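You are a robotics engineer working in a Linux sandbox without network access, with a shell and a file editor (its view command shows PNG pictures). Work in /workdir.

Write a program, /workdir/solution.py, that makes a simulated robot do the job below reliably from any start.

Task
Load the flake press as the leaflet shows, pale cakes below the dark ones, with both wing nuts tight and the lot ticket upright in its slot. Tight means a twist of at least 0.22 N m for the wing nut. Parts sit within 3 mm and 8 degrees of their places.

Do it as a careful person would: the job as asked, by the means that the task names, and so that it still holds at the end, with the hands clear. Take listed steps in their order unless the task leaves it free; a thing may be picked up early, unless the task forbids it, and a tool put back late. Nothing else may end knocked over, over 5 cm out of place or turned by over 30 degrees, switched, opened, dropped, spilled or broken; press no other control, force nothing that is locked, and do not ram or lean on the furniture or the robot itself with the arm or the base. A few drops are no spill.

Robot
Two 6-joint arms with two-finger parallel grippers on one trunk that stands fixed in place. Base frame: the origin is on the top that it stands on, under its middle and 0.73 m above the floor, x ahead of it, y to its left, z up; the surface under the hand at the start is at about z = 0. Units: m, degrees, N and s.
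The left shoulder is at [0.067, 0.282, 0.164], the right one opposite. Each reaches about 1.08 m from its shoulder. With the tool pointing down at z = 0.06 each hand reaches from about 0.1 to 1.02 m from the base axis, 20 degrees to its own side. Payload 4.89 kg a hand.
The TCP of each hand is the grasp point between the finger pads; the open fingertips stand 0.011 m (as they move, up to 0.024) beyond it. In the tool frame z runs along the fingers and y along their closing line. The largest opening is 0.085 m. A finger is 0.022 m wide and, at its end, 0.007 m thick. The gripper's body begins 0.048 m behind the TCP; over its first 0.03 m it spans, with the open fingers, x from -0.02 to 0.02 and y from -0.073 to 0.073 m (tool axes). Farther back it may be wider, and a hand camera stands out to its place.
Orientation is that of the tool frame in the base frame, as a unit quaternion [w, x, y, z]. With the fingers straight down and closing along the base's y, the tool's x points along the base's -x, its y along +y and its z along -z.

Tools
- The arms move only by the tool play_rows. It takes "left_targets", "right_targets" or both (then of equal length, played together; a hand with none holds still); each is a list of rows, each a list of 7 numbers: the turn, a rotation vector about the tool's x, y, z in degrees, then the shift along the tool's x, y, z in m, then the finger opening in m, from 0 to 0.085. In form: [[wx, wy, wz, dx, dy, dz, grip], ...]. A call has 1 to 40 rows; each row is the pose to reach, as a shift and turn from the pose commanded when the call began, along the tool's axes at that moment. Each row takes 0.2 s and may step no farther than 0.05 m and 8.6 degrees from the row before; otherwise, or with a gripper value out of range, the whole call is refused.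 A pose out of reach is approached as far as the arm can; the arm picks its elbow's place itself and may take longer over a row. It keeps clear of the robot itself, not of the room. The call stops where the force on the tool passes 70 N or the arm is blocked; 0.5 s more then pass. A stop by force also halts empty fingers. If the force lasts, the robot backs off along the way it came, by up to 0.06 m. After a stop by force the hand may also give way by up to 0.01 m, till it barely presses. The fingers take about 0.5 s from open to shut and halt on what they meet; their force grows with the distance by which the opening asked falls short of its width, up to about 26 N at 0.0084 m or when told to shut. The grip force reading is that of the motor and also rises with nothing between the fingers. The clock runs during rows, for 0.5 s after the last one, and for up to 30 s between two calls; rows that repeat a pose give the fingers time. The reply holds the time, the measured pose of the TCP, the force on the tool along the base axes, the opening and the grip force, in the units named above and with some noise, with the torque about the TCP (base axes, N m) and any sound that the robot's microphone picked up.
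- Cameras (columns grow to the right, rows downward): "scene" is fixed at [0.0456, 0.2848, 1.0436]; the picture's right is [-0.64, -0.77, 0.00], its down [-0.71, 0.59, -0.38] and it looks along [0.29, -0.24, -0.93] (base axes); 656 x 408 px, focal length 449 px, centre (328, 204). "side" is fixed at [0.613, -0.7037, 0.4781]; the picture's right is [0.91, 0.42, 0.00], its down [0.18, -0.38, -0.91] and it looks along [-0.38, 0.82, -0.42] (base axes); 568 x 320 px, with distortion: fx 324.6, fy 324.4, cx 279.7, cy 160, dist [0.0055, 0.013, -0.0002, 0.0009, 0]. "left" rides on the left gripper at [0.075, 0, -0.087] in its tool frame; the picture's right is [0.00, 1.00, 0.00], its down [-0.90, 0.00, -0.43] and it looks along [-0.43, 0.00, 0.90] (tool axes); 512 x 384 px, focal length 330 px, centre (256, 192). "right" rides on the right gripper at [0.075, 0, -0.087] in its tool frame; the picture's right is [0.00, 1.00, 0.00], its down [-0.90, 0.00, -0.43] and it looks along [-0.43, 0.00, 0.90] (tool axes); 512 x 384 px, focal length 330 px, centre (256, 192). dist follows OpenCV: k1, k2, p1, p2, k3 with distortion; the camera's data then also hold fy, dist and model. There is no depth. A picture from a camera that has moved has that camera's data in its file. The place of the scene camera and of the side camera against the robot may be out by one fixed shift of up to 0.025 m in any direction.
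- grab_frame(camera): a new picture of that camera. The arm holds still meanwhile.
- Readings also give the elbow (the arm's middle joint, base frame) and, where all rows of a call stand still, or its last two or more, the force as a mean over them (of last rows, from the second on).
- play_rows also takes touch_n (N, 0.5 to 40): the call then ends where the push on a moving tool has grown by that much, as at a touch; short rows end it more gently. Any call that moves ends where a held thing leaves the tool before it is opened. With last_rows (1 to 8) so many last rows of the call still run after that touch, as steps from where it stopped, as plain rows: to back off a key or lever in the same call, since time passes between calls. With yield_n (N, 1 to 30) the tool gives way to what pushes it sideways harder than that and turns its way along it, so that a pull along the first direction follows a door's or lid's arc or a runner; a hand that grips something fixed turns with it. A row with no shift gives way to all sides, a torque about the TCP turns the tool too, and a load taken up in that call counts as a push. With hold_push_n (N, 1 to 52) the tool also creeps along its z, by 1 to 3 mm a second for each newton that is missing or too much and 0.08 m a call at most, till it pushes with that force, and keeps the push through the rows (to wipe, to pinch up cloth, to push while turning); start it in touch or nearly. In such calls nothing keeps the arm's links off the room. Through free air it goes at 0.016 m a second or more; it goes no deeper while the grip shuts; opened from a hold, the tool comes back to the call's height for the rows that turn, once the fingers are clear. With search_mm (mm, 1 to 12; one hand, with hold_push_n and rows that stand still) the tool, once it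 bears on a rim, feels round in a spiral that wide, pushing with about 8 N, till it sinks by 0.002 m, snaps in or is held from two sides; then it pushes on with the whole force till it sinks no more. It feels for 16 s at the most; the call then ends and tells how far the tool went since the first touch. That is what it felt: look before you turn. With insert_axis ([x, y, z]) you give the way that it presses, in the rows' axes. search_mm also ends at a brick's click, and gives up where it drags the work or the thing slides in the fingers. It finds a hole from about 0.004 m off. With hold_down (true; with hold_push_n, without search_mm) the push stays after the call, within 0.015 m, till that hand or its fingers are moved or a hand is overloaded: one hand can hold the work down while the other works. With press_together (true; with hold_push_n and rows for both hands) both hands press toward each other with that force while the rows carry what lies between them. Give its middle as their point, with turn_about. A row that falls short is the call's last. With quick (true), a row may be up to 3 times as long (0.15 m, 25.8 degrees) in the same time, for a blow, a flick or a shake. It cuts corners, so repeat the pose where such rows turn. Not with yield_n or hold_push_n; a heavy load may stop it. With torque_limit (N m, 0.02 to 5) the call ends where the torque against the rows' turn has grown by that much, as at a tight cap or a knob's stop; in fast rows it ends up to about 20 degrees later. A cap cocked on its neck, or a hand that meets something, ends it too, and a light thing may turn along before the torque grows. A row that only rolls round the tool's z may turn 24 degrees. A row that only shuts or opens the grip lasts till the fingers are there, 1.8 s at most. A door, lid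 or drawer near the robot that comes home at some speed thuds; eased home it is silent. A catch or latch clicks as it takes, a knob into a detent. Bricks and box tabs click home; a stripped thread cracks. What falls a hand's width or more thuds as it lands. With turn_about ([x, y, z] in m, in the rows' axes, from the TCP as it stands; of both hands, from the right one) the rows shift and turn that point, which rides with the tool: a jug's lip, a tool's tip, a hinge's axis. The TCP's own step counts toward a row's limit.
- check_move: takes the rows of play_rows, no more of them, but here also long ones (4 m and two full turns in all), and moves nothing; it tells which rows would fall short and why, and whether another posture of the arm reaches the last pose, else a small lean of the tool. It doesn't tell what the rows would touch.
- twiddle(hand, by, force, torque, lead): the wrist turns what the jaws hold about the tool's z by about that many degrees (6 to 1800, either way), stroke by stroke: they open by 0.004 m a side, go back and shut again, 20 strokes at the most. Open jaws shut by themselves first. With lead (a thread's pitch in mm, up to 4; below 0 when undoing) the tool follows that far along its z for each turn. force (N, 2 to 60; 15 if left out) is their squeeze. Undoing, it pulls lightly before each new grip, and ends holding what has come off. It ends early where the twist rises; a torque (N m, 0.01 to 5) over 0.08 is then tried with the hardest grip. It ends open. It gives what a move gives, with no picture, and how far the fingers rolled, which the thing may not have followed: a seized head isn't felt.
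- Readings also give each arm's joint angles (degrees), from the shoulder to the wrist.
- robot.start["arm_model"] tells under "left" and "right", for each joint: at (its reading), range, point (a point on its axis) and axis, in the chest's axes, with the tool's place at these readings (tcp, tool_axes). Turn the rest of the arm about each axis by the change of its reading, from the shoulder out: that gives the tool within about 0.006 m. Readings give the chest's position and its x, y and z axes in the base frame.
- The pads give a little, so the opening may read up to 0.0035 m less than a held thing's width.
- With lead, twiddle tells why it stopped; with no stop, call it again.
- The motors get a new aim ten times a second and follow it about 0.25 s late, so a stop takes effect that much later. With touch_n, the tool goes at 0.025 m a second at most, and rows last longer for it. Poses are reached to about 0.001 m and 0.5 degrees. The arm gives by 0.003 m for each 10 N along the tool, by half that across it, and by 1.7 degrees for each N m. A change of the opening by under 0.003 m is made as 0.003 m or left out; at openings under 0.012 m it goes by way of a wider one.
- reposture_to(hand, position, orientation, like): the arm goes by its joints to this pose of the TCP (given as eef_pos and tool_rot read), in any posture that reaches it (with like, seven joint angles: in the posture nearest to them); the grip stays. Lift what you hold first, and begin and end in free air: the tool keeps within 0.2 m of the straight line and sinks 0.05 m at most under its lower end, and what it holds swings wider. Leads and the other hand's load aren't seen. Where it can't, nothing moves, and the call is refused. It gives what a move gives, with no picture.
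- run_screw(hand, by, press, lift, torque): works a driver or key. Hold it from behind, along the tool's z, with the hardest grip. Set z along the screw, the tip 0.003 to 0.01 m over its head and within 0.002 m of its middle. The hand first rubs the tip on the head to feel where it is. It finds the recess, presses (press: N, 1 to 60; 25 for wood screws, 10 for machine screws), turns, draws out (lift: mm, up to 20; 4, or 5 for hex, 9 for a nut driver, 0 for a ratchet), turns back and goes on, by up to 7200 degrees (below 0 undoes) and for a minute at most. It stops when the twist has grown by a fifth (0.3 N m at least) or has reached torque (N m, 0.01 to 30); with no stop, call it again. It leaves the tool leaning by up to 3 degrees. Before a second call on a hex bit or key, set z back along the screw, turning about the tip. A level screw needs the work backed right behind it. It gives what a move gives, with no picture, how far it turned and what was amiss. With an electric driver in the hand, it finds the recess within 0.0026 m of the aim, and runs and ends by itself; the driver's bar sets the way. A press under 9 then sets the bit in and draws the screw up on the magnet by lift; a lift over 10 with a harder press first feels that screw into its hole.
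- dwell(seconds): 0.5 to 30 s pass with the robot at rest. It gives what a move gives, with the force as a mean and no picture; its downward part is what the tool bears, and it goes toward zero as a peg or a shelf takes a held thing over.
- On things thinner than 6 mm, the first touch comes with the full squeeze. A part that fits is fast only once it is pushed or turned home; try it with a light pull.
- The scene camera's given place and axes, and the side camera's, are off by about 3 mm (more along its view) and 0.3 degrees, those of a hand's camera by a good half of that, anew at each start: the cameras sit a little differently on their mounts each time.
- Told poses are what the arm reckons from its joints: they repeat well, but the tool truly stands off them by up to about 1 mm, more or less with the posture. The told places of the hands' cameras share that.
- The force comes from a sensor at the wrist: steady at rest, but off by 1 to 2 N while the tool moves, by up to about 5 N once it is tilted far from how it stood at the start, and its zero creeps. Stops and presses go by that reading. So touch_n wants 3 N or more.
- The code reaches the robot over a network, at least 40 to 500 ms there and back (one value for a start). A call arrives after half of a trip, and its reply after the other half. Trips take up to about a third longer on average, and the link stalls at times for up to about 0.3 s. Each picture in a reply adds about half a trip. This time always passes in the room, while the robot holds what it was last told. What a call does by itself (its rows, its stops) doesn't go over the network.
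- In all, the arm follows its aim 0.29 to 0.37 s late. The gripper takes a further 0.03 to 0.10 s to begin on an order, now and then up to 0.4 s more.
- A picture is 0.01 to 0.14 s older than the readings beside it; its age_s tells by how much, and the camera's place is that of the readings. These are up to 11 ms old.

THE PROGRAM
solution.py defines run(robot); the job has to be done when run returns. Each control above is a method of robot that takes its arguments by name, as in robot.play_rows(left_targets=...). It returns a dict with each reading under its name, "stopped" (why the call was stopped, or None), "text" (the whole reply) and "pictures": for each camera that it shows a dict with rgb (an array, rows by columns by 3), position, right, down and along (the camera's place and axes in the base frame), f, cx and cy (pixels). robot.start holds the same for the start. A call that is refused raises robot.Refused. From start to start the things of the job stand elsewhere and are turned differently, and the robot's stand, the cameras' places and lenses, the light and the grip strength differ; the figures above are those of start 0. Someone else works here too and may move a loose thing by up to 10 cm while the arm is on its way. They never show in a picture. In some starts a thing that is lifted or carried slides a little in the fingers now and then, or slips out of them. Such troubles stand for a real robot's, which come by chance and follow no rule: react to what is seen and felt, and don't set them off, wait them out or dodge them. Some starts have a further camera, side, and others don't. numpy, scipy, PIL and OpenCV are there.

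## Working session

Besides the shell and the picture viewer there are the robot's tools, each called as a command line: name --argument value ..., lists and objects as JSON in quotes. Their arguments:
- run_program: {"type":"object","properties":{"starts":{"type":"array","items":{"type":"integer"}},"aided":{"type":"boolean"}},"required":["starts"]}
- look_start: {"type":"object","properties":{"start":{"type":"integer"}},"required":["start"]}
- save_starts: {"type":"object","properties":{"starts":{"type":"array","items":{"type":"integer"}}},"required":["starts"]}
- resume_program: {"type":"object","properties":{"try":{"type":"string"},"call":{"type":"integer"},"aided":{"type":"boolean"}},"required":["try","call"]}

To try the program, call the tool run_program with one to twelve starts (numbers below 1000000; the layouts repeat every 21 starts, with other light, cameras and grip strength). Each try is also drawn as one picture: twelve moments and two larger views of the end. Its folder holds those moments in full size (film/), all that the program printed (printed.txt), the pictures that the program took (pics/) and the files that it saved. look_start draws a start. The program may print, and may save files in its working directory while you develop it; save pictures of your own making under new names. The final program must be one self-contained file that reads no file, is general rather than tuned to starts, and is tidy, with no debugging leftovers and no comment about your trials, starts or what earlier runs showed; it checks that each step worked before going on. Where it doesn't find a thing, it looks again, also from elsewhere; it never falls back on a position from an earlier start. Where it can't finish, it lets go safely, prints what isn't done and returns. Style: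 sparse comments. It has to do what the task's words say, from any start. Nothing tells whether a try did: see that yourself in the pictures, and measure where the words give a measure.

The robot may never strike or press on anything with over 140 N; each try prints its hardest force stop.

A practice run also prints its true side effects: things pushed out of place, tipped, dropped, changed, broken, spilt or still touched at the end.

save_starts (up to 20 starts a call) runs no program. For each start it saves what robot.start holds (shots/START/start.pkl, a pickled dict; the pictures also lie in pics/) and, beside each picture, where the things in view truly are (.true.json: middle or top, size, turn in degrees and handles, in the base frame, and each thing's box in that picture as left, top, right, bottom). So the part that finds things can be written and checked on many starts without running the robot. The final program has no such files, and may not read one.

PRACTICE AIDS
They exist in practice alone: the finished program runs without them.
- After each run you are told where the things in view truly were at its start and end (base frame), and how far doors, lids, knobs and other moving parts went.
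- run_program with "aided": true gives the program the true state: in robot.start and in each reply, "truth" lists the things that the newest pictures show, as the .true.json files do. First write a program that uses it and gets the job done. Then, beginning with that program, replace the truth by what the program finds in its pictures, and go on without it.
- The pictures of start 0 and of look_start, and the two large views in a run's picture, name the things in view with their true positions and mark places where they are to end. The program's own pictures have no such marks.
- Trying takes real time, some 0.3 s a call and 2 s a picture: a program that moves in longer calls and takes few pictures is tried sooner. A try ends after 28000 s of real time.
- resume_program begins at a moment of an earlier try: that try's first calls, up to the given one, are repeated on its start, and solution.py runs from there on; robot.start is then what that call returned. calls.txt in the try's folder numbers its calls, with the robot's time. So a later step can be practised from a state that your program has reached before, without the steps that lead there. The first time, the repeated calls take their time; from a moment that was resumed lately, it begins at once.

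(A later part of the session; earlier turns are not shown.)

View /tmp/a.png

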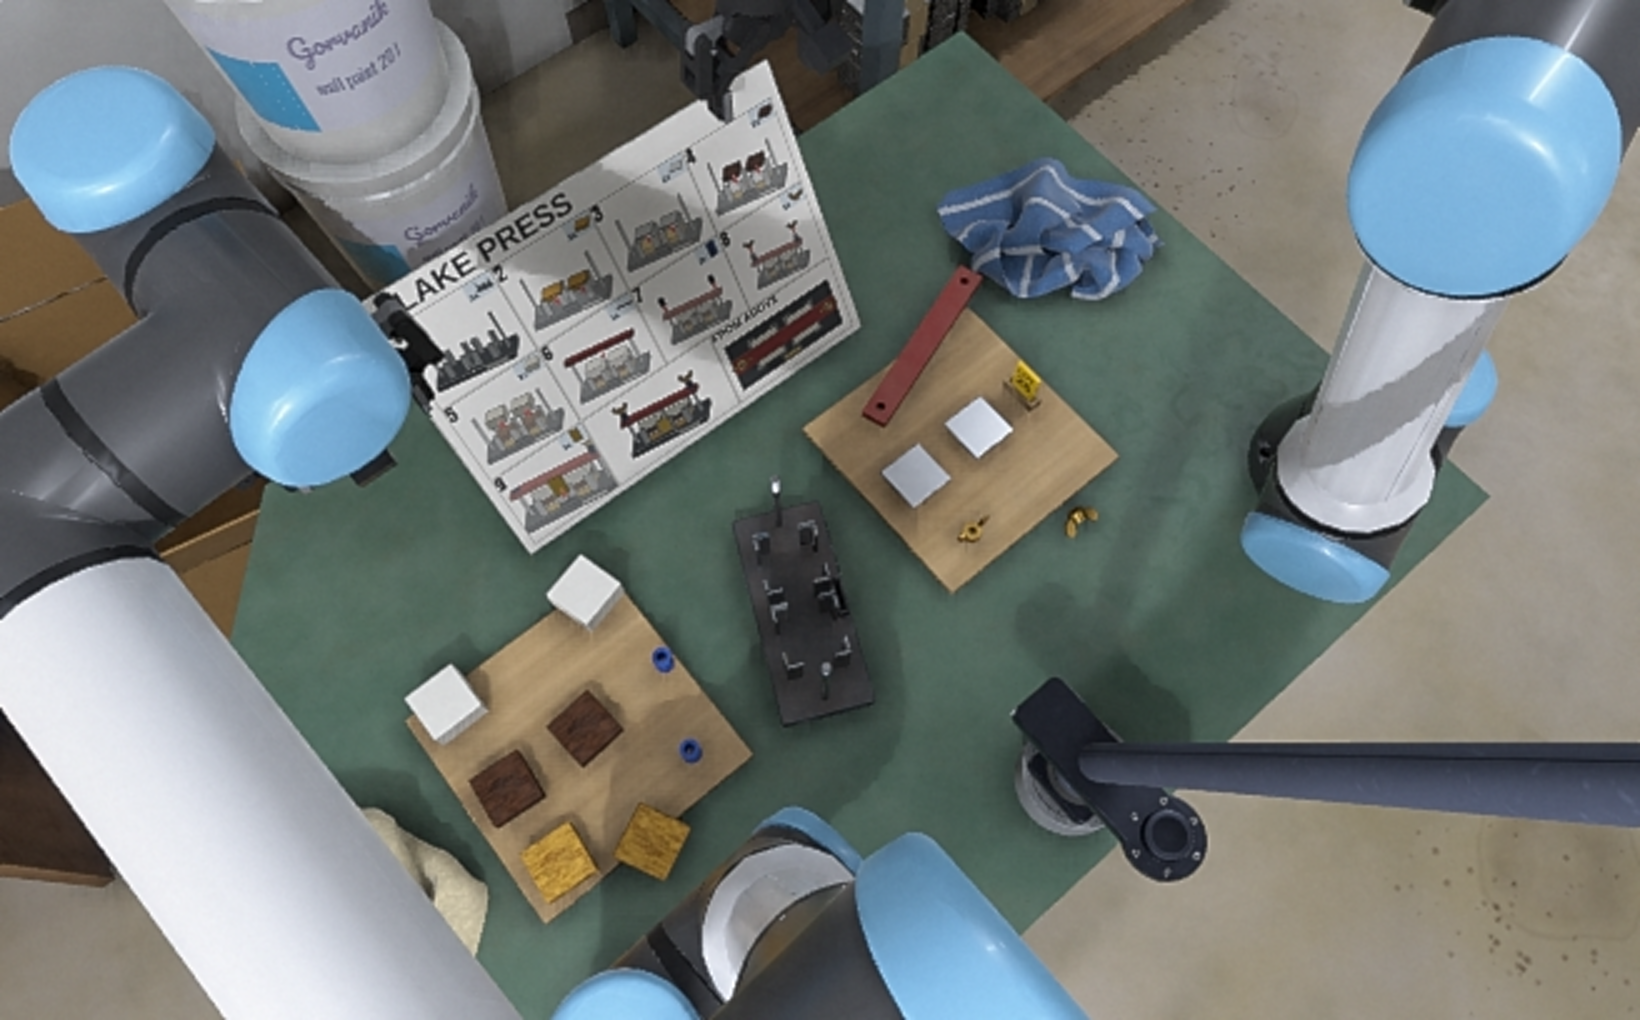

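View /tmp/b.png

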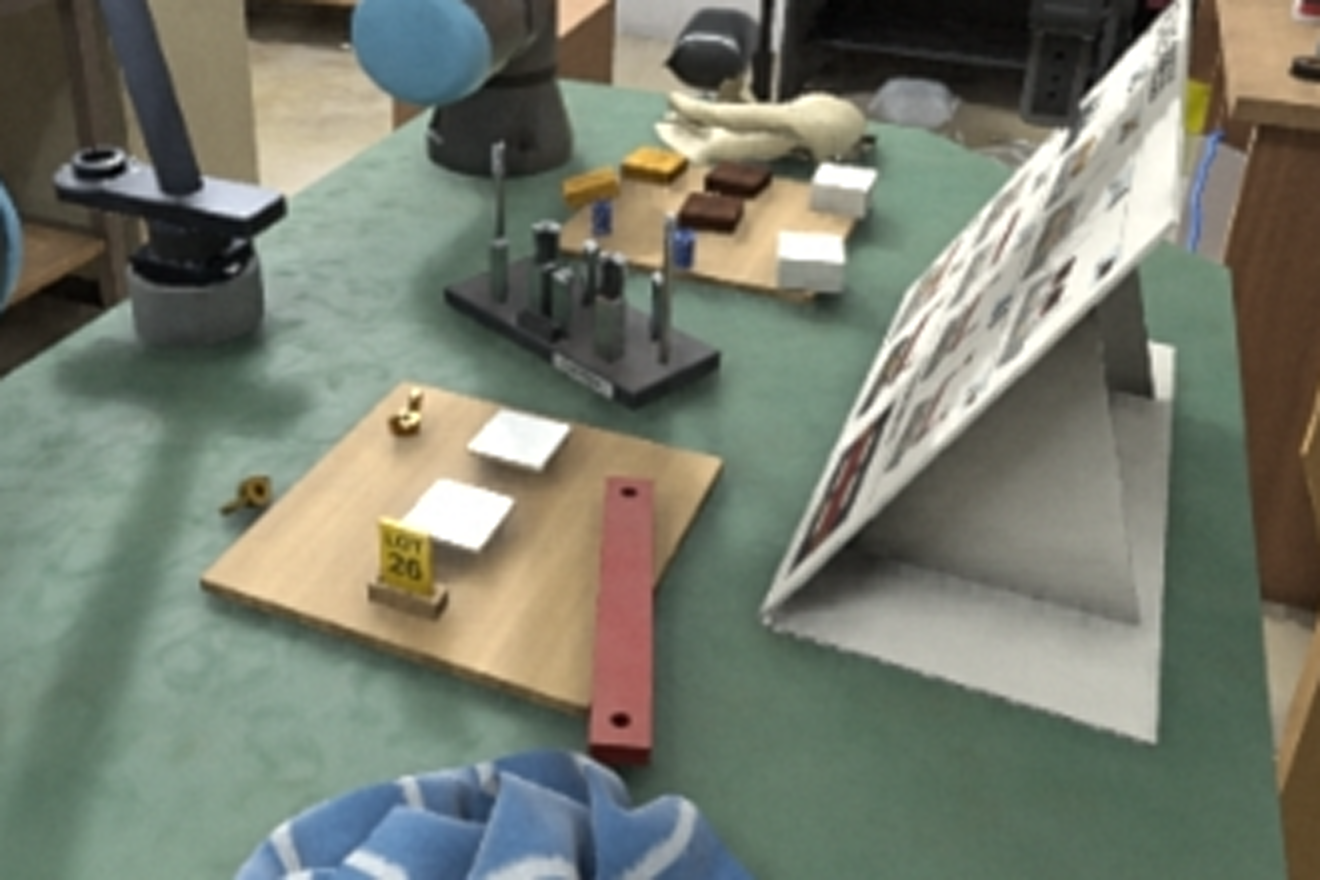

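```bash
cd /workdir; sed -n 120,400p /tmp/all.txt | cut -c1-200 | sed 's/\[0.05, 0.05, 0.0[0-9]*\]//; s/\[0.018, 0.018, 0.026\]//; s/\[0.04, 0.018, 0.021\]//' | grep -v -E "leaflet"
```

```text
== 7 ['scene', 'right', 'left', 'side'] [0.5168, 0.3109, 0.374] [0.4566, -0.1299, 0.4138] [0.0001, 0.0001, 0.164] [ 0.0968 -0.083   1.0435] 423.7 330.3 (408, 656, 3) (384, 512, 3)
   press bed [0.327, 0.074, 0.065] [0.21, 0.09, 0.131] 20.0 0 [0.0, 0.131]
   pale leaf cake [0.205, 0.394, 0.019]  -30.0 0 [0.011, 0.027]
   dark leaf cake [0.3, 0.38, 0.019]  158.0 0 [0.011, 0.027]
   parting plate [0.312, -0.085, 0.023]  -90.0 0 [0.02, 0.025]
   follower block [0.415, 0.37, 0.025]  -58.0 0 [0.011, 0.039]
   die spring [0.244, 0.187, 0.009]  0.0 90 [-0.001, 0.019]
   pale leaf cake [0.206, 0.276, 0.019]  -12.0 0 [0.011, 0.027]
   dark leaf cake [0.338, 0.273, 0.019]  -88.0 0 [0.011, 0.027]
   parting plate [0.312, -0.17, 0.023]  -90.0 0 [0.02, 0.025]
   follower block [0.444, 0.212, 0.021]  0.0 18 [0.0, 0.042]
   die spring [0.285, 0.264, 0.024]  -21.0 0 [0.011, 0.037]
   yoke bar [0.4, -0.15, 0.017] [0.208, 0.028, 0.012] -90.0 0 [0.011, 0.023]
   lot ticket [0.315, -0.235, 0.036] [0.03, 0.004, 0.05] 180.0 0 [0.011, 0.061]
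   wing nut [0.217, -0.086, 0.022]  -130.0 0 [0.011, 0.032]
   wing nut [0.254, -0.242, 0.022]  -89.0 0 [0.011, 0.032]
== 8 ['scene', 'right', 'left', 'side'] [0.5809, 0.5103, 0.3499] [0.4644, -0.0988, 0.3602] [0.0003, -0.0002, 0.1641] [ 0.0407 -0.1657  1.0719] 383.6 330.3 (408, 656, 3) (384, 512, 3)
   press bed [0.284, 0.095, 0.065] [0.21, 0.09, 0.131] 173.0 0 [0.0, 0.131]
   pale leaf cake [0.226, 0.404, 0.019]  -93.0 0 [0.011, 0.027]
   dark leaf cake [0.308, 0.408, 0.019]  -93.0 0 [0.011, 0.027]
   parting plate [0.312, -0.071, 0.023]  -88.0 0 [0.02, 0.025]
   follower block [0.386, 0.429, 0.025]  -52.0 0 [0.011, 0.039]
   die spring [0.342, 0.27, 0.024]  -81.0 0 [0.011, 0.037]
   pale leaf cake [0.192, 0.276, 0.018]  153.0 17 [0.0, 0.035]
   dark leaf cake [0.312, 0.323, 0.019]  -83.0 0 [0.011, 0.027]
   parting plate [0.314, -0.155, 0.023]  -88.0 0 [0.02, 0.025]
   follower block [0.441, 0.265, 0.022]  92.0 20 [0.0, 0.043]
   die spring [0.367, 0.31, 0.024]  35.0 0 [0.011, 0.037]
   yoke bar [0.402, -0.133, 0.017] [0.208, 0.028, 0.012] -88.0 0 [0.011, 0.023]
   lot ticket [0.319, -0.22, 0.036] [0.03, 0.004, 0.05] -178.0 0 [0.011, 0.061]
   wing nut [0.259, -0.043, 0.022]  78.0 0 [0.011, 0.032]
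   wing nut [0.177, -0.175, 0.007]  -86.0 122 [-0.006, 0.021]
== 9 ['scene', 'right', 'left', 'side'] [0.5309, 0.4145, 0.3448] [0.4498, -0.1526, 0.413] [-0.0, 0.0002, 0.164] [ 0.0174 -0.0282  1.0489] 441.2 330.3 (408, 656, 3) (384, 512, 3)
   press bed [0.303, 0.059, 0.065] [0.21, 0.09, 0.131] -159.0 0 [0.0, 0.131]
   pale leaf cake [0.216, 0.39, 0.019]  -27.0 0 [0.011, 0.027]
   dark leaf cake [0.208, 0.228, 0.019]  46.0 0 [0.011, 0.027]
   parting plate [0.312, -0.085, 0.023]  -90.0 0 [0.02, 0.025]
   follower block [0.305, 0.34, 0.025]  -170.0 0 [0.011, 0.039]
   die spring [0.401, 0.269, 0.024]  57.0 0 [0.011, 0.037]
   pale leaf cake [0.233, 0.315, 0.019]  -85.0 0 [0.011, 0.027]
   dark leaf cake [0.331, 0.246, 0.019]  -125.0 0 [0.011, 0.027]
   parting plate [0.312, -0.17, 0.023]  -90.0 0 [0.02, 0.025]
   follower block [0.412, 0.213, 0.025]  8.0 0 [0.011, 0.039]
   die spring [0.29, 0.411, 0.024]  -145.0 0 [0.011, 0.037]
   yoke bar [0.4, -0.15, 0.017] [0.208, 0.028, 0.012] -90.0 0 [0.011, 0.023]
   lot ticket [0.315, -0.235, 0.036] [0.03, 0.004, 0.05] 180.0 0 [0.011, 0.061]
   wing nut [0.18, -0.172, 0.009]  -91.0 90 [-0.007, 0.024]
   wing nut [0.258, -0.205, 0.022]  -79.0 0 [0.011, 0.032]
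== 10 ['scene', 'right', 'left', 'side'] [0.519, 0.2141, 0.404] [0.5067, -0.2407, 0.3786] [0.0001, 0.0002, 0.1642] [0.0534 0.0164 1.0742] 449.1 330.3 (408, 656, 3) (384, 512, 3)
   press bed [0.288, -0.028, 0.065] [0.21, 0.09, 0.131] 19.0 0 [0.0, 0.131]
   pale leaf cake [0.215, 0.316, 0.019]  152.0 0 [0.011, 0.027]
   dark leaf cake [0.306, 0.308, 0.019]  -89.0 0 [0.011, 0.027]
   parting plate [0.308, -0.179, 0.023]  -88.0 0 [0.02, 0.025]
   follower block [0.383, 0.342, 0.025]  74.0 0 [0.011, 0.039]
   die spring [0.328, 0.171, 0.024]  31.0 0 [0.011, 0.037]
   pale leaf cake [0.211, 0.155, 0.019]  50.0 0 [0.011, 0.027]
   dark leaf cake [0.314, 0.224, 0.019]  -79.0 0 [0.011, 0.027]
   parting plate [0.311, -0.264, 0.023]  -88.0 0 [0.02, 0.025]
   follower block [0.425, 0.25, 0.025]  161.0 0 [0.011, 0.039]
   die spring [0.413, 0.162, 0.024]  -155.0 0 [0.011, 0.037]
   yoke bar [0.398, -0.241, 0.017] [0.208, 0.028, 0.012] -88.0 0 [0.011, 0.023]
   lot ticket [0.317, -0.329, 0.036] [0.03, 0.004, 0.05] -178.0 0 [0.011, 0.061]
   wing nut [0.238, -0.21, 0.022]  -130.0 0 [0.011, 0.032]
   wing nut [0.234, -0.321, 0.022]  -51.0 0 [0.011, 0.032]
== 11 ['scene', 'right', 'left', 'side'] [0.5446, 0.1357, 0.3555] [0.527, -0.373, 0.3238] [0.0001, 0.0, 0.1638] [ 0.0446 -0.0816  1.081 ] 430.7 330.3 (408, 656, 3) (384, 512, 3)
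   press bed [0.273, -0.006, 0.065] [0.21, 0.09, 0.131] -160.0 0 [0.0, 0.131]
   pale leaf cake [0.202, 0.296, 0.019]  -34.0 0 [0.011, 0.027]
   dark leaf cake [0.315, 0.3, 0.019]  -95.0 0 [0.011, 0.027]
   parting plate [0.319, -0.183, 0.023]  -93.0 0 [0.02, 0.025]
   follower block [0.397, 0.3, 0.025]  -90.0 0 [0.011, 0.039]
   die spring [0.427, 0.127, 0.024]  -127.0 0 [0.011, 0.037]
   pale leaf cake [0.203, 0.135, 0.019]  -67.0 0 [0.011, 0.027]
   dark leaf cake [0.285, 0.21, 0.019]  88.0 0 [0.011, 0.027]
   parting plate [0.314, -0.268, 0.023]  -93.0 0 [0.02, 0.025]
   follower block [0.393, 0.187, 0.025]  -67.0 0 [0.011, 0.039]
   die spring [0.333, 0.153, 0.024]  -31.0 0 [0.011, 0.037]
   yoke bar [0.403, -0.253, 0.017] [0.208, 0.028, 0.012] -93.0 0 [0.011, 0.023]
   lot ticket [0.314, -0.333, 0.036] [0.03, 0.004, 0.05] 177.0 0 [0.011, 0.061]
   wing nut [0.24, -0.184, 0.022]  87.0 0 [0.011, 0.032]
   wing nut [0.229, -0.26, 0.022]  73.0 0 [0.011, 0.032]
== 12 ['scene', 'right', 'left', 'side'] [0.5456, 0.3339, 0.3815] [0.553, -0.095, 0.325] [-0.0003, -0.0, 0.164] [0.0777 0.0903 1.0601] 481.7 330.3 (408, 656, 3) (384, 512, 3)
   press bed [0.281, 0.114, 0.065] [0.21, 0.09, 0.131] -1.0 0 [0.0, 0.131]
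   pale leaf cake [0.217, 0.391, 0.019]  51.0 0 [0.011, 0.027]
   dark leaf cake [0.322, 0.411, 0.019]  -41.0 0 [0.011, 0.027]
   parting plate [0.303, -0.091, 0.023]  -88.0 0 [0.02, 0.025]
   follower block [0.408, 0.296, 0.025]  67.0 0 [0.011, 0.039]
   die spring [0.256, 0.212, 0.024]  -175.0 0 [0.011, 0.037]
   pale leaf cake [0.214, 0.282, 0.019]  138.0 0 [0.011, 0.027]
   dark leaf cake [0.322, 0.325, 0.019]  -59.0 0 [0.011, 0.027]
   parting plate [0.306, -0.176, 0.023]  -88.0 0 [0.02, 0.025]
   follower block [0.412, 0.211, 0.025]  0.0 0 [0.011, 0.039]
   die spring [0.303, 0.216, 0.024]  82.0 0 [0.011, 0.037]
   yoke bar [0.394, -0.152, 0.017] [0.208, 0.028, 0.012] -88.0 0 [0.011, 0.023]
   lot ticket [0.312, -0.241, 0.036] [0.03, 0.004, 0.05] -178.0 0 [0.011, 0.061]
   wing nut [0.198, -0.101, 0.022]  -97.0 0 [0.011, 0.032]
   wing nut [0.217, -0.162, 0.022]  -161.0 0 [0.011, 0.032]
== 13 ['scene', 'right', 'left', 'side'] [0.5369, 0.1638, 0.3611] [0.5834, -0.2492, 0.3239] [-0.0, 0.0, 0.164] [ 0.0426 -0.126   1.0402] 460.0 330.3 (408, 656, 3) (384, 512, 3)
   press bed [0.329, -0.012, 0.065] [0.21, 0.09, 0.131] -19.0 0 [0.0, 0.131]
   pale leaf cake [0.197, 0.302, 0.018]  -132.0 18 [0.0, 0.037]
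   dark leaf cake [0.3, 0.314, 0.019]  0.0 0 [0.011, 0.027]
   parting plate [0.32, -0.183, 0.023]  -94.0 0 [0.02, 0.025]
   follower block [0.397, 0.3, 0.025]  -90.0 0 [0.011, 0.039]
   die spring [0.249, 0.158, 0.024]  68.0 0 [0.011, 0.037]
   pale leaf cake [0.204, 0.219, 0.019]  -18.0 0 [0.011, 0.027]
   dark leaf cake [0.315, 0.215, 0.019]  -85.0 0 [0.011, 0.027]
   parting plate [0.314, -0.267, 0.023]  -94.0 0 [0.02, 0.025]
   follower block [0.397, 0.215, 0.025]  -90.0 0 [0.011, 0.039]
   die spring [0.333, 0.131, 0.024]  67.0 0 [0.011, 0.037]
   yoke bar [0.403, -0.254, 0.017] [0.208, 0.028, 0.012] -94.0 0 [0.011, 0.023]
   lot ticket [0.312, -0.332, 0.036] [0.03, 0.004, 0.05] 176.0 0 [0.011, 0.061]
   wing nut [0.264, -0.137, 0.022]  127.0 0 [0.011, 0.032]
   wing nut [0.222, -0.203, 0.022]  -150.0 0 [0.011, 0.032]
== 14 ['scene', 'right', 'left', 'side'] [0.5766, 0.1687, 0.3354] [0.4753, -0.2977, 0.3827] [-0.0002, 0.0001, 0.1639] [0.0783 0.012  1.0216] 400.9 330.3 (408, 656, 3) (384, 512, 3)
   press bed [0.315, -0.015, 0.065] [0.21, 0.09, 0.131] -90.0 0 [0.0, 0.131]
   pale leaf cake [0.238, 0.324, 0.019]  -29.0 0 [0.011, 0.027]
   dark leaf cake [0.315, 0.3, 0.019]  -95.0 0 [0.011, 0.027]
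   parting plate [0.312, -0.185, 0.023]  -90.0 0 [0.02, 0.025]
   follower block [0.397, 0.3, 0.025]  -90.0 0 [0.011, 0.039]
   die spring [0.224, 0.088, 0.009]  -180.0 90 [-0.001, 0.019]
   pale leaf cake [0.233, 0.215, 0.019]  -85.0 0 [0.011, 0.027]
   dark leaf cake [0.315, 0.215, 0.019]  -85.0 0 [0.011, 0.027]
   parting plate [0.312, -0.27, 0.023]  -90.0 0 [0.02, 0.025]
   follower block [0.439, 0.213, 0.023]  -33.0 16 [0.0, 0.046]
   die spring [0.365, 0.137, 0.024]  90.0 0 [0.011, 0.037]
   yoke bar [0.42, -0.18, 0.017] [0.208, 0.028, 0.012] -87.0 0 [0.011, 0.023]
   lot ticket [0.315, -0.335, 0.036] [0.03, 0.004, 0.05] -180.0 0 [0.011, 0.061]
   wing nut [0.235, -0.219, 0.022]  135.0 0 [0.011, 0.032]
   wing nut [0.217, -0.318, 0.022]  -172.0 0 [0.011, 0.032]
== 15 ['scene', 'right', 'left', 'side'] [0.5632, 0.3664, 0.3161] [0.5402, -0.153, 0.3484] [-0.0001, 0.0002, 0.1641] [0.087  0.0798 1.0565] 510.9 330.3 (408, 656, 3) (384, 512, 3)
   press bed [0.322, 0.049, 0.065] [0.21, 0.09, 0.131] 22.0 0 [0.0, 0.131]
   pale leaf cake [0.216, 0.341, 0.019]  -41.0 0 [0.011, 0.027]
   dark leaf cake [0.32, 0.385, 0.019]  -178.0 0 [0.011, 0.027]
   parting plate [0.307, -0.135, 0.023]  -88.0 0 [0.02, 0.025]
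   follower block [0.398, 0.353, 0.025]  -90.0 0 [0.011, 0.039]
   die spring [0.317, 0.218, 0.024]  -97.0 0 [0.011, 0.037]
   pale leaf cake [0.246, 0.262, 0.019]  -11.0 0 [0.011, 0.027]
   dark leaf cake [0.316, 0.268, 0.019]  -85.0 0 [0.011, 0.027]
   parting plate [0.31, -0.22, 0.023]  -88.0 0 [0.02, 0.025]
   follower block [0.398, 0.268, 0.025]  -90.0 0 [0.011, 0.039]
   die spring [0.398, 0.211, 0.024]  34.0 0 [0.011, 0.037]
   yoke bar [0.397, -0.198, 0.017] [0.208, 0.028, 0.012] -88.0 0 [0.011, 0.023]
   lot ticket [0.315, -0.285, 0.036] [0.03, 0.004, 0.05] -178.0 0 [0.011, 0.061]
   wing nut [0.231, -0.165, 0.022]  -112.0 0 [0.011, 0.032]
   wing nut [0.255, -0.227, 0.022]  -110.0 0 [0.011, 0.032]
== 16 ['scene', 'right', 'left', 'side'] [0.5836, 0.3552, 0.3421] [0.4677, -0.0784, 0.3362] [-0.0001, 0.0, 0.164] [ 9.0000e-04 -4.4700e-02  1.0263e+00] 421.3 330.3 (408, 656, 3) (384, 512, 3)
   press bed [0.351, 0.095, 0.065] [0.21, 0.09, 0.131] 30.0 0 [0.0, 0.131]
   pale leaf cake [0.204, 0.388, 0.019]  48.0 0 [0.011, 0.027]
   dark leaf cake [0.284, 0.415, 0.019]  90.0 0 [0.011, 0.027]
   parting plate [0.308, -0.083, 0.023]  -83.0 0 [0.02, 0.025]
   follower block [0.397, 0.4, 0.025]  -90.0 0 [0.011, 0.039]
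   die spring [0.4, 0.227, 0.024]  89.0 0 [0.011, 0.037]
   pale leaf cake [0.194, 0.244, 0.017]  23.0 18 [0.0, 0.035]
   dark leaf cake [0.315, 0.315, 0.019]  -85.0 0 [0.011, 0.027]
   parting plate [0.318, -0.168, 0.023]  -83.0 0 [0.02, 0.025]
   follower block [0.397, 0.315, 0.025]  -90.0 0 [0.011, 0.039]
   die spring [0.316, 0.246, 0.024]  44.0 0 [0.011, 0.037]
   yoke bar [0.403, -0.137, 0.017] [0.208, 0.028, 0.012] -83.0 0 [0.011, 0.023]
   lot ticket [0.329, -0.232, 0.036] [0.03, 0.004, 0.05] -173.0 0 [0.011, 0.061]
   wing nut [0.215, -0.127, 0.022]  -38.0 0 [0.011, 0.032]
   wing nut [0.243, -0.241, 0.022]  -142.0 0 [0.011, 0.032]
== 17 ['scene', 'right', 'left', 'side'] [0.5481, 0.1209, 0.3123] [0.611, -0.3465, 0.3638] [0.0001, -0.0, 0.164] [ 0.0427 -0.0084  1.1024] 409.3 330.3 (408, 656, 3) (384, 512, 3)
   press bed [0.294, -0.014, 0.065] [0.21, 0.09, 0.131] 168.0 0 [0.0, 0.131]
   pale leaf cake [0.208, 0.338, 0.019]  96.0 0 [0.011, 0.027]
   dark leaf cake [0.315, 0.302, 0.019]  -100.0 0 [0.011, 0.027]
   parting plate [0.308, -0.193, 0.023]  -86.0 0 [0.02, 0.025]
   follower block [0.388, 0.198, 0.025]  168.0 0 [0.011, 0.039]
   die spring [0.288, 0.162, 0.024]  128.0 0 [0.011, 0.037]
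   pale leaf cake [0.232, 0.262, 0.019]  -105.0 0 [0.011, 0.027]
   dark leaf cake [0.308, 0.217, 0.019]  -90.0 0 [0.011, 0.027]
   parting plate [0.314, -0.278, 0.023]  -86.0 0 [0.02, 0.025]
   follower block [0.427, 0.101, 0.021]  77.0 19 [0.0, 0.043]
   die spring [0.201, 0.145, 0.024]  51.0 0 [0.011, 0.037]
   yoke bar [0.4, -0.252, 0.017] [0.208, 0.028, 0.012] -86.0 0 [0.011, 0.023]
   lot ticket [0.322, -0.343, 0.036] [0.03, 0.004, 0.05] -176.0 0 [0.011, 0.061]
   wing nut [0.239, -0.24, 0.022]  -104.0 0 [0.011, 0.032]
   wing nut [0.253, -0.342, 0.022]  146.0 0 [0.011, 0.032]
== 18 ['scene', 'right', 'left', 'side'] [0.5067, 0.3957, 0.3472] [0.5585, -0.0592, 0.3669] [0.0, 0.0001, 0.1638] [0.0615 0.1212 1.075 ] 535.6 330.3 (408, 656, 3) (384, 512, 3)
   press bed [0.319, 0.088, 0.065] [0.21, 0.09, 0.131] 3.0 0 [0.0, 0.131]
   pale leaf cake [0.223, 0.422, 0.019]  -90.0 0 [0.011, 0.027]
   dark leaf cake [0.301, 0.452, 0.019]  -8.0 0 [0.011, 0.027]
   parting plate [0.314, -0.037, 0.023]  -94.0 0 [0.02, 0.025]
   follower block [0.397, 0.45, 0.025]  -90.0 0 [0.011, 0.039]
   die spring [0.272, 0.265, 0.024]  178.0 0 [0.011, 0.037]
   pale leaf cake [0.195, 0.313, 0.018]  137.0 17 [0.0, 0.035]
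   dark leaf cake [0.315, 0.365, 0.019]  -85.0 0 [0.011, 0.027]
   parting plate [0.308, -0.121, 0.023]  -94.0 0 [0.02, 0.025]
   follower block [0.428, 0.314, 0.025]  -41.0 0 [0.011, 0.039]
   die spring [0.365, 0.287, 0.024]  90.0 0 [0.011, 0.037]
   yoke bar [0.404, -0.117, 0.017] [0.208, 0.028, 0.012] -72.0 0 [0.011, 0.023]
   lot ticket [0.306, -0.186, 0.036] [0.03, 0.004, 0.05] 176.0 0 [0.011, 0.061]
   wing nut [0.231, -0.131, 0.022]  124.0 0 [0.011, 0.032]
   wing nut [0.213, -0.184, 0.022]  -47.0 0 [0.011, 0.032]
== 19 ['scene', 'right', 'left', 'side'] [0.5446, 0.1357, 0.3471] [0.4709, -0.304, 0.3399] [-0.0001, -0.0, 0.1639] [ 0.042  -0.1371  1.0362] 465.1 330.3 (408, 656, 3) (384, 512, 3)
   press bed [0.315, -0.015, 0.065] [0.21, 0.09, 0.131] -90.0 0 [0.0, 0.131]
   pale leaf cake [0.209, 0.293, 0.019]  145.0 0 [0.011, 0.027]
   dark leaf cake [0.315, 0.3, 0.019]  -95.0 0 [0.011, 0.027]
   parting plate [0.317, -0.192, 0.023]  -91.0 0 [0.02, 0.025]
   follower block [0.409, 0.319, 0.025]  -179.0 0 [0.011, 0.039]
   die spring [0.454, 0.133, 0.009]  -89.0 90 [-0.004, 0.022]
   pale leaf cake [0.233, 0.215, 0.019]  -85.0 0 [0.011, 0.027]
   dark leaf cake [0.315, 0.215, 0.019]  -85.0 0 [0.011, 0.027]
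   parting plate [0.316, -0.277, 0.023]  -91.0 0 [0.02, 0.025]
   follower block [0.385, 0.192, 0.025]  -165.0 0 [0.011, 0.039]
   die spring [0.218, 0.148, 0.024]  145.0 0 [0.011, 0.037]
   yoke bar [0.404, -0.258, 0.017] [0.208, 0.028, 0.012] -91.0 0 [0.011, 0.023]
   lot ticket [0.318, -0.342, 0.036] [0.03, 0.004, 0.05] 179.0 0 [0.011, 0.061]
   wing nut [0.213, -0.202, 0.022]  11.0 0 [0.011, 0.032]
   wing nut [0.225, -0.275, 0.022]  -137.0 0 [0.011, 0.032]
== 20 ['scene', 'right', 'left', 'side'] [0.5312, 0.1813, 0.3448] [0.6015, -0.3618, 0.3681] [-0.0001, -0.0, 0.1642] [-0.0531  0.0434  1.0552] 403.2 330.3 (408, 656, 3) (384, 512, 3)
   press bed [0.355, -0.043, 0.065] [0.21, 0.09, 0.131] 17.0 0 [0.0, 0.131]
   pale leaf cake [0.233, 0.3, 0.019]  -95.0 0 [0.011, 0.027]
   dark leaf cake [0.202, 0.113, 0.019]  -77.0 0 [0.011, 0.027]
   parting plate [0.312, -0.185, 0.023]  -90.0 0 [0.02, 0.025]
   follower block [0.397, 0.3, 0.025]  -90.0 0 [0.011, 0.039]
   die spring [0.292, 0.128, 0.024]  -77.0 0 [0.011, 0.037]
   pale leaf cake [0.233, 0.215, 0.019]  -85.0 0 [0.011, 0.027]
   dark leaf cake [0.309, 0.307, 0.019]  66.0 0 [0.011, 0.027]
   parting plate [0.312, -0.27, 0.023]  -90.0 0 [0.02, 0.025]
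   follower block [0.414, 0.221, 0.025]  -167.0 0 [0.011, 0.039]
   die spring [0.367, 0.155, 0.024]  57.0 0 [0.011, 0.037]
   yoke bar [0.412, -0.286, 0.017] [0.208, 0.028, 0.012] -99.0 0 [0.011, 0.023]
   lot ticket [0.315, -0.335, 0.036] [0.03, 0.004, 0.05] 180.0 0 [0.011, 0.061]
   wing nut [0.233, -0.19, 0.022]  90.0 0 [0.011, 0.032]
   wing nut [0.251, -0.282, 0.022]  -38.0 0 [0.011, 0.032]
```

```bash
cd /workdir; python3 -c "
import cv2,numpy as np
for k in range(2):
    ims=[cv2.imread(f'shots/{s}/pics/000_scene.png') for s in range(k*12,min(21,k*12+12))]
    while len(ims)%3: ims.append(ims[0]*0)
    cv2.imwrite(f'/tmp/m{k}.png',np.vstack([np.hstack(ims[i:i+3]) for i in range(0,len(ims),3)]))
"
```

```text
(no output)
```

View /tmp/m0.png

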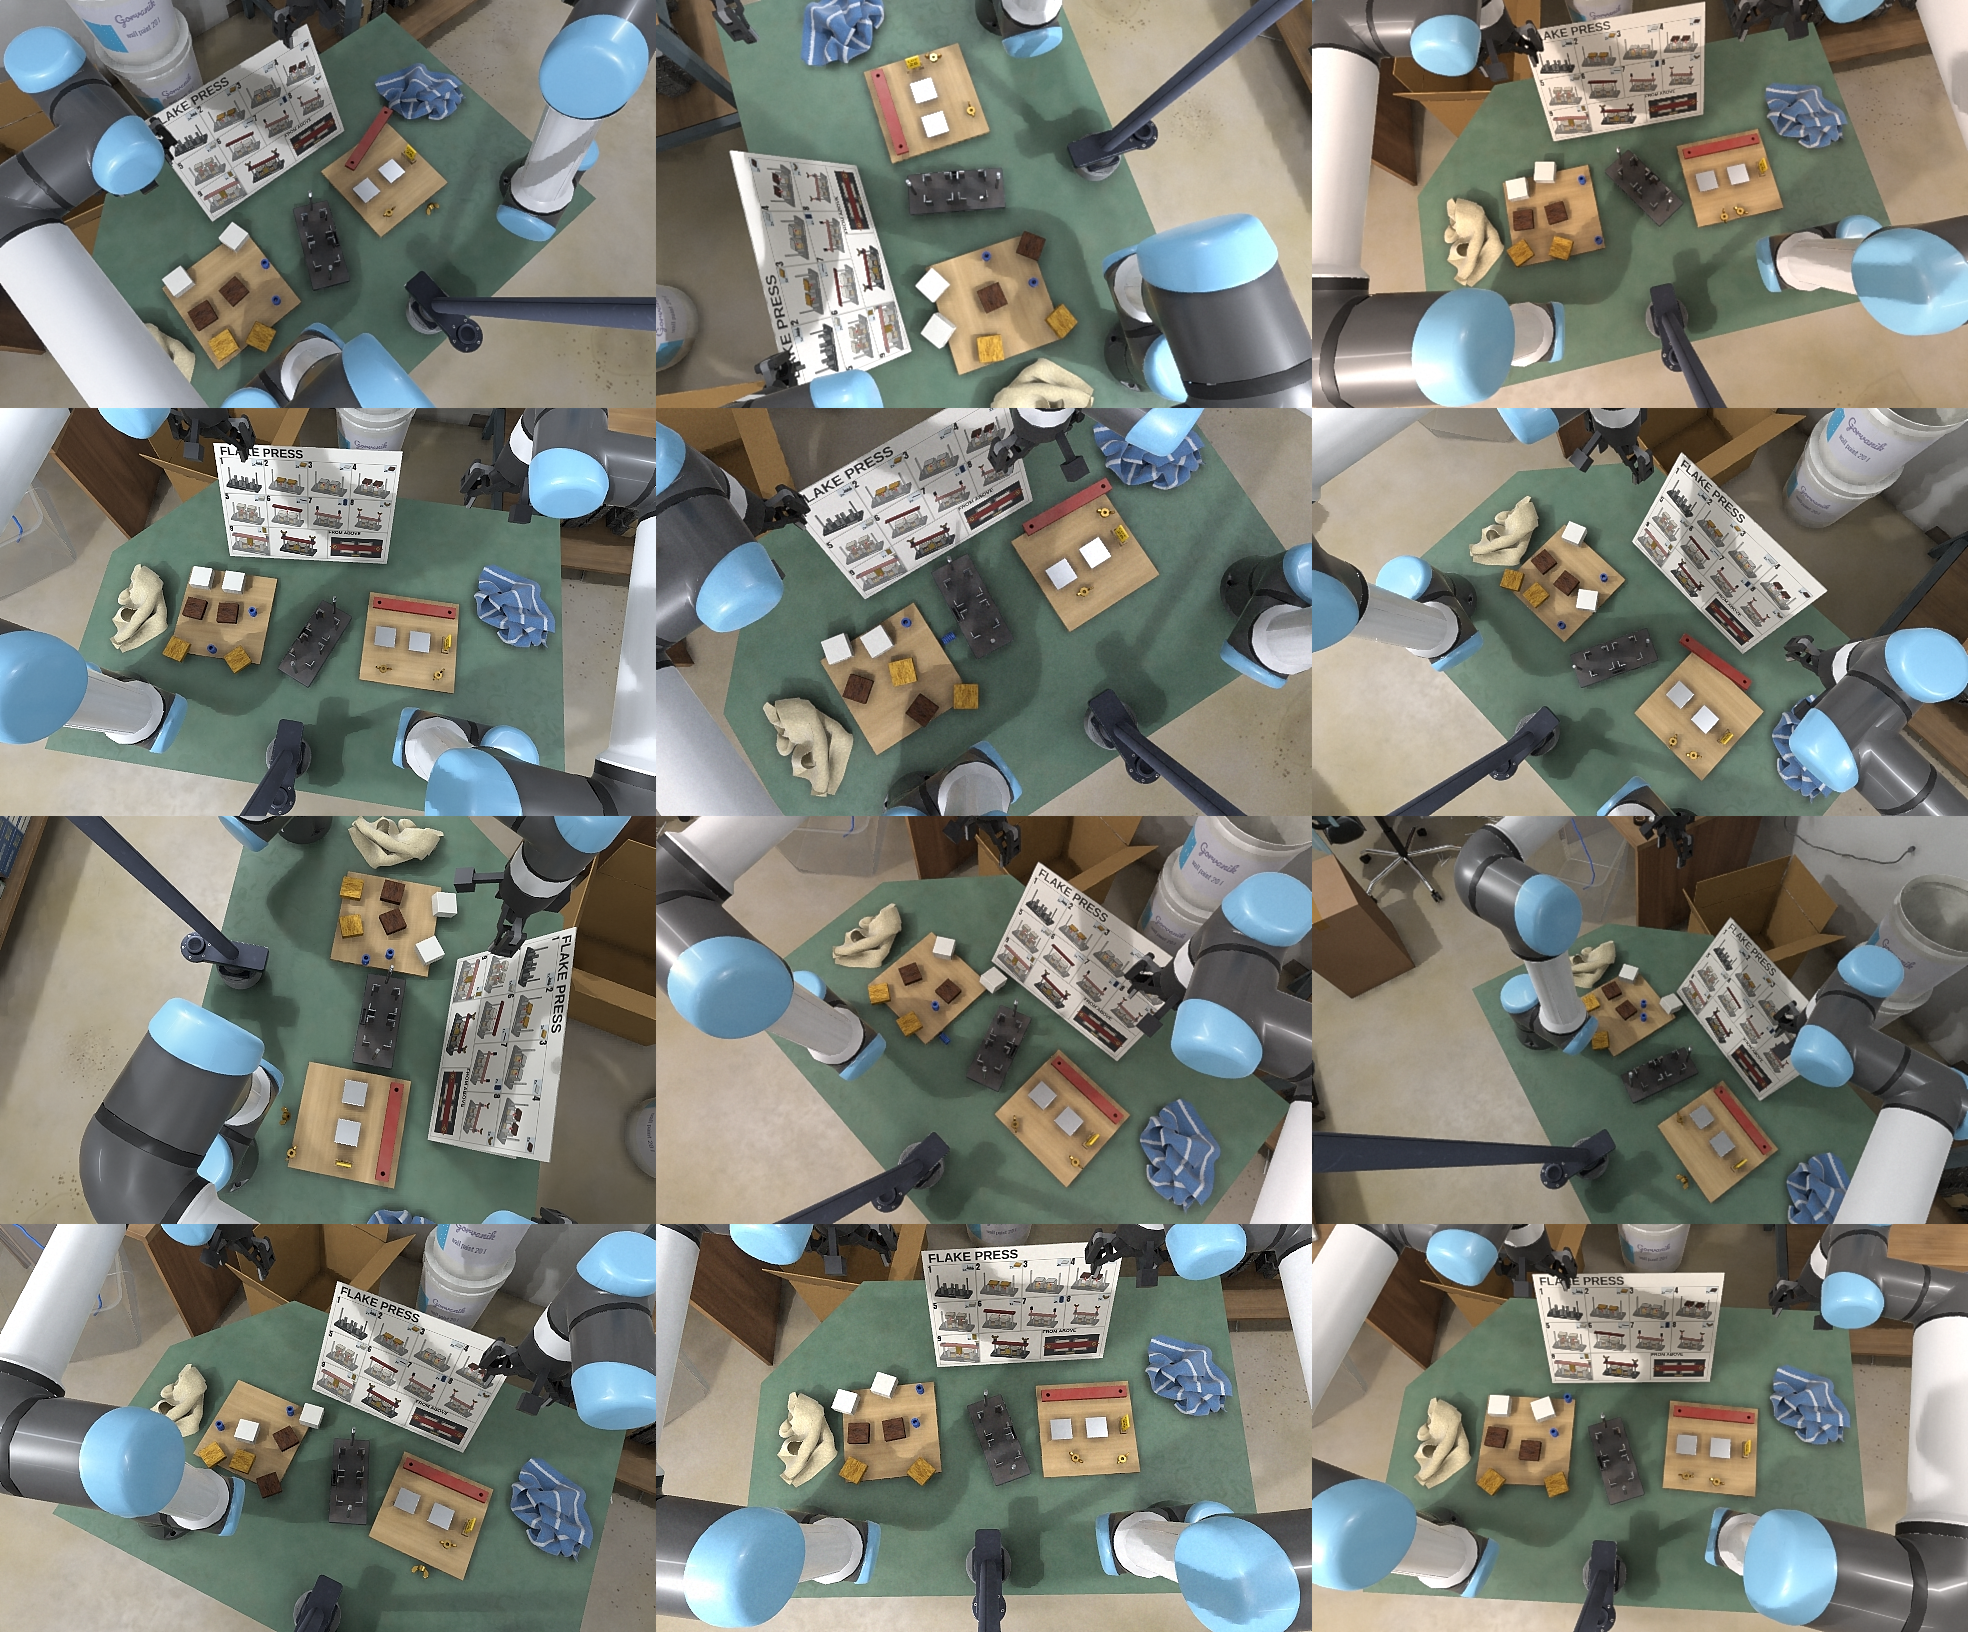

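```bash
mkdir -p /workdir/dev; cd /workdir; cat > dev/base0.py <<'EOF'
import numpy as np, cv2, pickle
from scipy.spatial.transform import Rotation as Rot

def quat_R(q):
    return Rot.from_quat([q[1], q[2], q[3], q[0]]).as_matrix()
def Rz(a):
    return Rot.from_euler('z', a, degrees=True).as_matrix()
def Rx(a):
    return Rot.from_euler('x', a, degrees=True).as_matrix()
def Ry(a):
    return Rot.from_euler('y', a, degrees=True).as_matrix()
DOWN = np.diag([-1., 1., -1.])
def down(yaw, pitch=0):
    return Rz(yaw) @ DOWN @ Ry(pitch)
CAM = np.array([0.075, 0, -0.087]); ALONG = np.array([-0.43, 0, 0.903])

class Arm:
    def __init__(s, robot, side):
        s.robot, s.side = robot, side
        s.last = robot.start
        s.p = np.array(robot.start[side + '_eef_pos']); s.R = quat_R(robot.start[side + '_tool_rot'])
        s.g = min(0.085, robot.start[side + '_finger_gap'])
    def move(s, p=None, R=None, g=None, step=0.045, turn=8.0, hold=0, **kw):
        p = s.p if p is None else np.array(p, float); R = s.R if R is None else R; g = s.g if g is None else g
        while True:
            rv = Rot.from_matrix(s.R.T @ R).as_rotvec(degrees=True); d = s.R.T @ (p - s.p)
            n = int(max(1, np.ceil(np.linalg.norm(d) / step), np.ceil(np.linalg.norm(rv) / turn)))
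            m = min(n, 40 - hold)
            rows = [[*(rv * k / n), *(d * k / n), g] for k in range(1, m + 1)]
            if m == n: rows += [rows[-1]] * hold
            r = s.robot.play_rows(**{s.side + '_targets': [[float(v) for v in x] for x in rows]}, **kw)
            s.last = r; s.g = g
            s.p = s.p + s.R @ d * m / n; s.R = s.R @ Rot.from_rotvec(rv * m / n, degrees=True).as_matrix()
            if r['stopped']:
                print('STOP', r['stopped'])
                s.p = np.array(r[s.side + '_eef_pos']); s.R = quat_R(r[s.side + '_tool_rot'])
                return r
            if m == n: return r
    def view(s, target, R, dist):
        p = np.array(target) - R @ (CAM + ALONG * dist)
        s.move(p, R)
        return s.robot.grab_frame(camera=s.side)
EOF
cat dev/base0.py > solution.py; cat >> solution.py <<'EOF'
def run(robot):
    L, Rr = Arm(robot, 'left'), Arm(robot, 'right')
    print([a for a in dir(robot) if not a.startswith('_')])
    r = Rr.move([0.35, -0.35, 0.35])
    print(r['text']); print(list(r['pictures']), list(r))
    r = L.move([0.33, 0.2, 0.35], down(0))
    for y in (0.17, 0.05, -0.08):
        for x, z in ((0.615, 0.18), (0.54, 0.075)):
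            r = L.view([x, y, z], down(0, -25), 0.2)
            print(r['text'], L.p, list(r['pictures']))
    L.move([0.33, 0.1, 0.3], down(0))
    for yaw in (-25, 65, -115):
        L.view([0.279, 0.089, 0.04], down(yaw, 0), 0.26)
        L.view([0.279, 0.089, 0.04], down(yaw, 25), 0.26)
EOF
```

```text
(no output)
```

run_program --starts '[0]' --aided true

```text
start 0: the program ran to its end; ended at 42 s after 27 calls; force stops 0; side effects: none; picture: runs/003_start0/film.png
truly, at the start (base frame, m): press bed middle [0.279, 0.089, 0.065], turned -25.0 degrees; pale leaf cake middle [0.233, 0.4, 0.019], turned -95.0 degrees; dark leaf cake middle [0.315, 0.4, 0.019], turned -95.0 degrees; parting plate middle [0.312, -0.085, 0.023], turned -90.0 degrees; follower block middle [0.412, 0.4, 0.025], turned 1.0 degrees; die spring middle [0.236, 0.253, 0.024], turned 7.0 degrees; pale leaf cake middle [0.196, 0.327, 0.018], turned 27.0 degrees; dark leaf cake middle [0.315, 0.315, 0.019], turned -85.0 degrees; parting plate middle [0.312, -0.17, 0.023], turned -90.0 degrees; follower block middle [0.419, 0.24, 0.025], turned 105.0 degrees; die spring middle [0.32, 0.222, 0.024], turned -129.0 degrees; yoke bar middle [0.422, -0.193, 0.017], turned 109.0 degrees; lot ticket middle [0.315, -0.235, 0.036], turned 180.0 degrees; wing nut middle [0.233, -0.09, 0.022], turned 90.0 degrees; wing nut middle [0.177, -0.186, 0.007], turned 88.0 degrees; flake press leaflet middle [0.587, 0.046, 0.133], turned -91.0 degrees
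truly, at the end (base frame, m): press bed middle [0.279, 0.089, 0.065], turned -25.0 degrees; pale leaf cake middle [0.233, 0.4, 0.019], turned -95.0 degrees; dark leaf cake middle [0.315, 0.4, 0.019], turned -95.0 degrees; parting plate middle [0.312, -0.085, 0.023], turned -90.0 degrees; follower block middle [0.412, 0.4, 0.025], turned 1.0 degrees; die spring middle [0.236, 0.253, 0.024], turned 7.0 degrees; pale leaf cake middle [0.196, 0.327, 0.018], turned 27.0 degrees; dark leaf cake middle [0.315, 0.315, 0.019], turned -85.0 degrees; parting plate middle [0.312, -0.17, 0.023], turned -90.0 degrees; follower block middle [0.419, 0.24, 0.025], turned 105.0 degrees; die spring middle [0.32, 0.222, 0.024], turned -129.0 degrees; yoke bar middle [0.422, -0.193, 0.017], turned 109.0 degrees; lot ticket middle [0.315, -0.235, 0.036], turned 180.0 degrees; wing nut middle [0.233, -0.09, 0.022], turned 90.0 degrees; wing nut middle [0.177, -0.186, 0.007], turned 88.0 degrees; fittings board middle [0.315, -0.15, 0.012], turned -90.0 degrees
['Refused', 'start']
t: 2.5
left_eef_pos: [0.4692, 0.3074, 0.3787]
left_tool_rot: [0.001, 0.0, 1.0, 0.0]
left_ft_force: [0.1, 0.1, -0.1]
left_wrist_torque: [-0.02, 0.02, 0.0]
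left_finger_gap: 0.0853
left_grip_force: 0.1
left_joint angles: [-3.0, -11.9, 0.0, 95.9, 84.1, 89.9, -3.0]
left_elbow: [-0.027, 0.4082, 0.5801]
right_eef_pos: [0.3502, -0.3493, 0.3496]
right_tool_rot: [0.002, 0.001, 1.0, 0.001]
right_ft_force: [0.5, 0.0, 0.8]
right_wrist_torque: [0.0, 0.07, 0.0]
right_finger_gap: 0.0853
right_grip_force: 0.1
right_joint angles: [-13.2, -31.4, 0.0, 111.9, 80.7, 89.8, -13.1]
right_elbow: [-0.154, -0.363, 0.5271]
right joints allow a turn about the tool's z of: [180.0, -160.0]
chest position: [0.0002, -0.0001, 0.1639]
chest axes: [[1.0, -0.0001, 0.0], [0.0001, 1.0, 0.0], [0.0, 0.0, 1.0]]
[] ['stopped', 'text', 't', 'left_eef_pos', 'left_tool_rot', 'left_ft_force', 'left_wrist_torque', 'left_finger_gap', 'left_grip_force', 'left_joint angles', 'left_elbow', 'right_eef_pos', 'right_tool_rot', 'right_ft_force', 'right_wrist_torque', 'right_finger_gap', 'right_grip_force', 'right_joint angles', 'right_elbow', "right joints allow a turn about the tool's z of", 'chest position', 'chest axes', 'truth', 'pictures']
taken [0.56547355 0.17       0.26018161] ['left']
taken [0.49047355 0.17       0.15518161] ['left']
taken [0.56547355 0.05       0.26018161] ['left']
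taken [0.49047355 0.05       0.15518161] ['left']
taken [ 0.56547355 -0.08        0.26018161] ['left']
taken [ 0.49047355 -0.08        0.15518161] ['left']
```

```bash
cd /workdir; ls runs/003_start0 runs/003_start0/*/; cat runs/003_start0/calls.txt | head -8; cat > dev/mont.py <<'EOF'
import sys,cv2,numpy as np,glob
# usage: mont.py out cols scale rot files...
out,cols,sc,rot=sys.argv[1],int(sys.argv[2]),float(sys.argv[3]),int(sys.argv[4])
ims=[]
for f in sys.argv[5:]:
    im=cv2.imread(f)
    if rot: im=im[::-1,::-1].copy()
    im=cv2.resize(im,None,fx=sc,fy=sc,interpolation=cv2.INTER_CUBIC if sc>=1 else cv2.INTER_AREA)
    cv2.putText(im,f.split('/')[-1][:-4],(4,14),0,0.5,(0,255,255),1)
    ims.append(im)
h=max(i.shape[0] for i in ims);w=max(i.shape[1] for i in ims)
ims=[cv2.copyMakeBorder(i,0,h-i.shape[0],0,w-i.shape[1],0) for i in ims]
while len(ims)%cols: ims.append(ims[0]*0)
cv2.imwrite(out,np.vstack([np.hstack(ims[i:i+cols]) for i in range(0,len(ims),cols)]))
EOF
fs=($(ls runs/003_start0/pics/*left.png)); echo ${fs[@]}; python3 dev/mont.py /tmp/a.png 3 1.3 1 ${fs[1]} ${fs[3]} ${fs[5]} ${fs[2]} ${fs[4]} ${fs[6]};  python3 dev/mont.py /tmp/b.png 3 1.3 0 ${fs[@]:7}
```

```text
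runs/003_start0:
calls.txt
film
film.png
pics
printed.txt
solution.py

runs/003_start0/film/:
00_0s.png
01_7s.png
02_7s.png
03_12s.png
04_19s.png
05_19s.png
06_24s.png
07_24s.png
08_30s.png
09_39s.png
10_39s.png
11_42s.png

runs/003_start0/pics/:
000_left.json
000_left.png
000_right.json
000_right.png
000_scene.json
000_scene.png
000_side.json
000_side.png
005_left.json
005_left.png
007_left.json
007_left.png
009_left.json
009_left.png
012_left.json
012_left.png
014_left.json
014_left.png
017_left.json
017_left.png
021_left.json
021_left.png
023_left.json
023_left.png
026_left.json
026_left.png
028_left.json
028_left.png
031_left.json
031_left.png
033_left.json
033_left.png
1 2.5 s play_rows
2 4.5 s play_rows
3 6.8 s play_rows
4 7.1 s grab_frame
5 9.1 s play_rows
6 9.4 s grab_frame
7 11.6 s play_rows
8 12.0 s grab_frame
runs/003_start0/pics/000_left.png runs/003_start0/pics/005_left.png runs/003_start0/pics/007_left.png runs/003_start0/pics/009_left.png runs/003_start0/pics/012_left.png runs/003_start0/pics/014_left.png runs/003_start0/pics/017_left.png runs/003_start0/pics/021_left.png runs/003_start0/pics/023_left.png runs/003_start0/pics/026_left.png runs/003_start0/pics/028_left.png runs/003_start0/pics/031_left.png runs/003_start0/pics/033_left.png
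```

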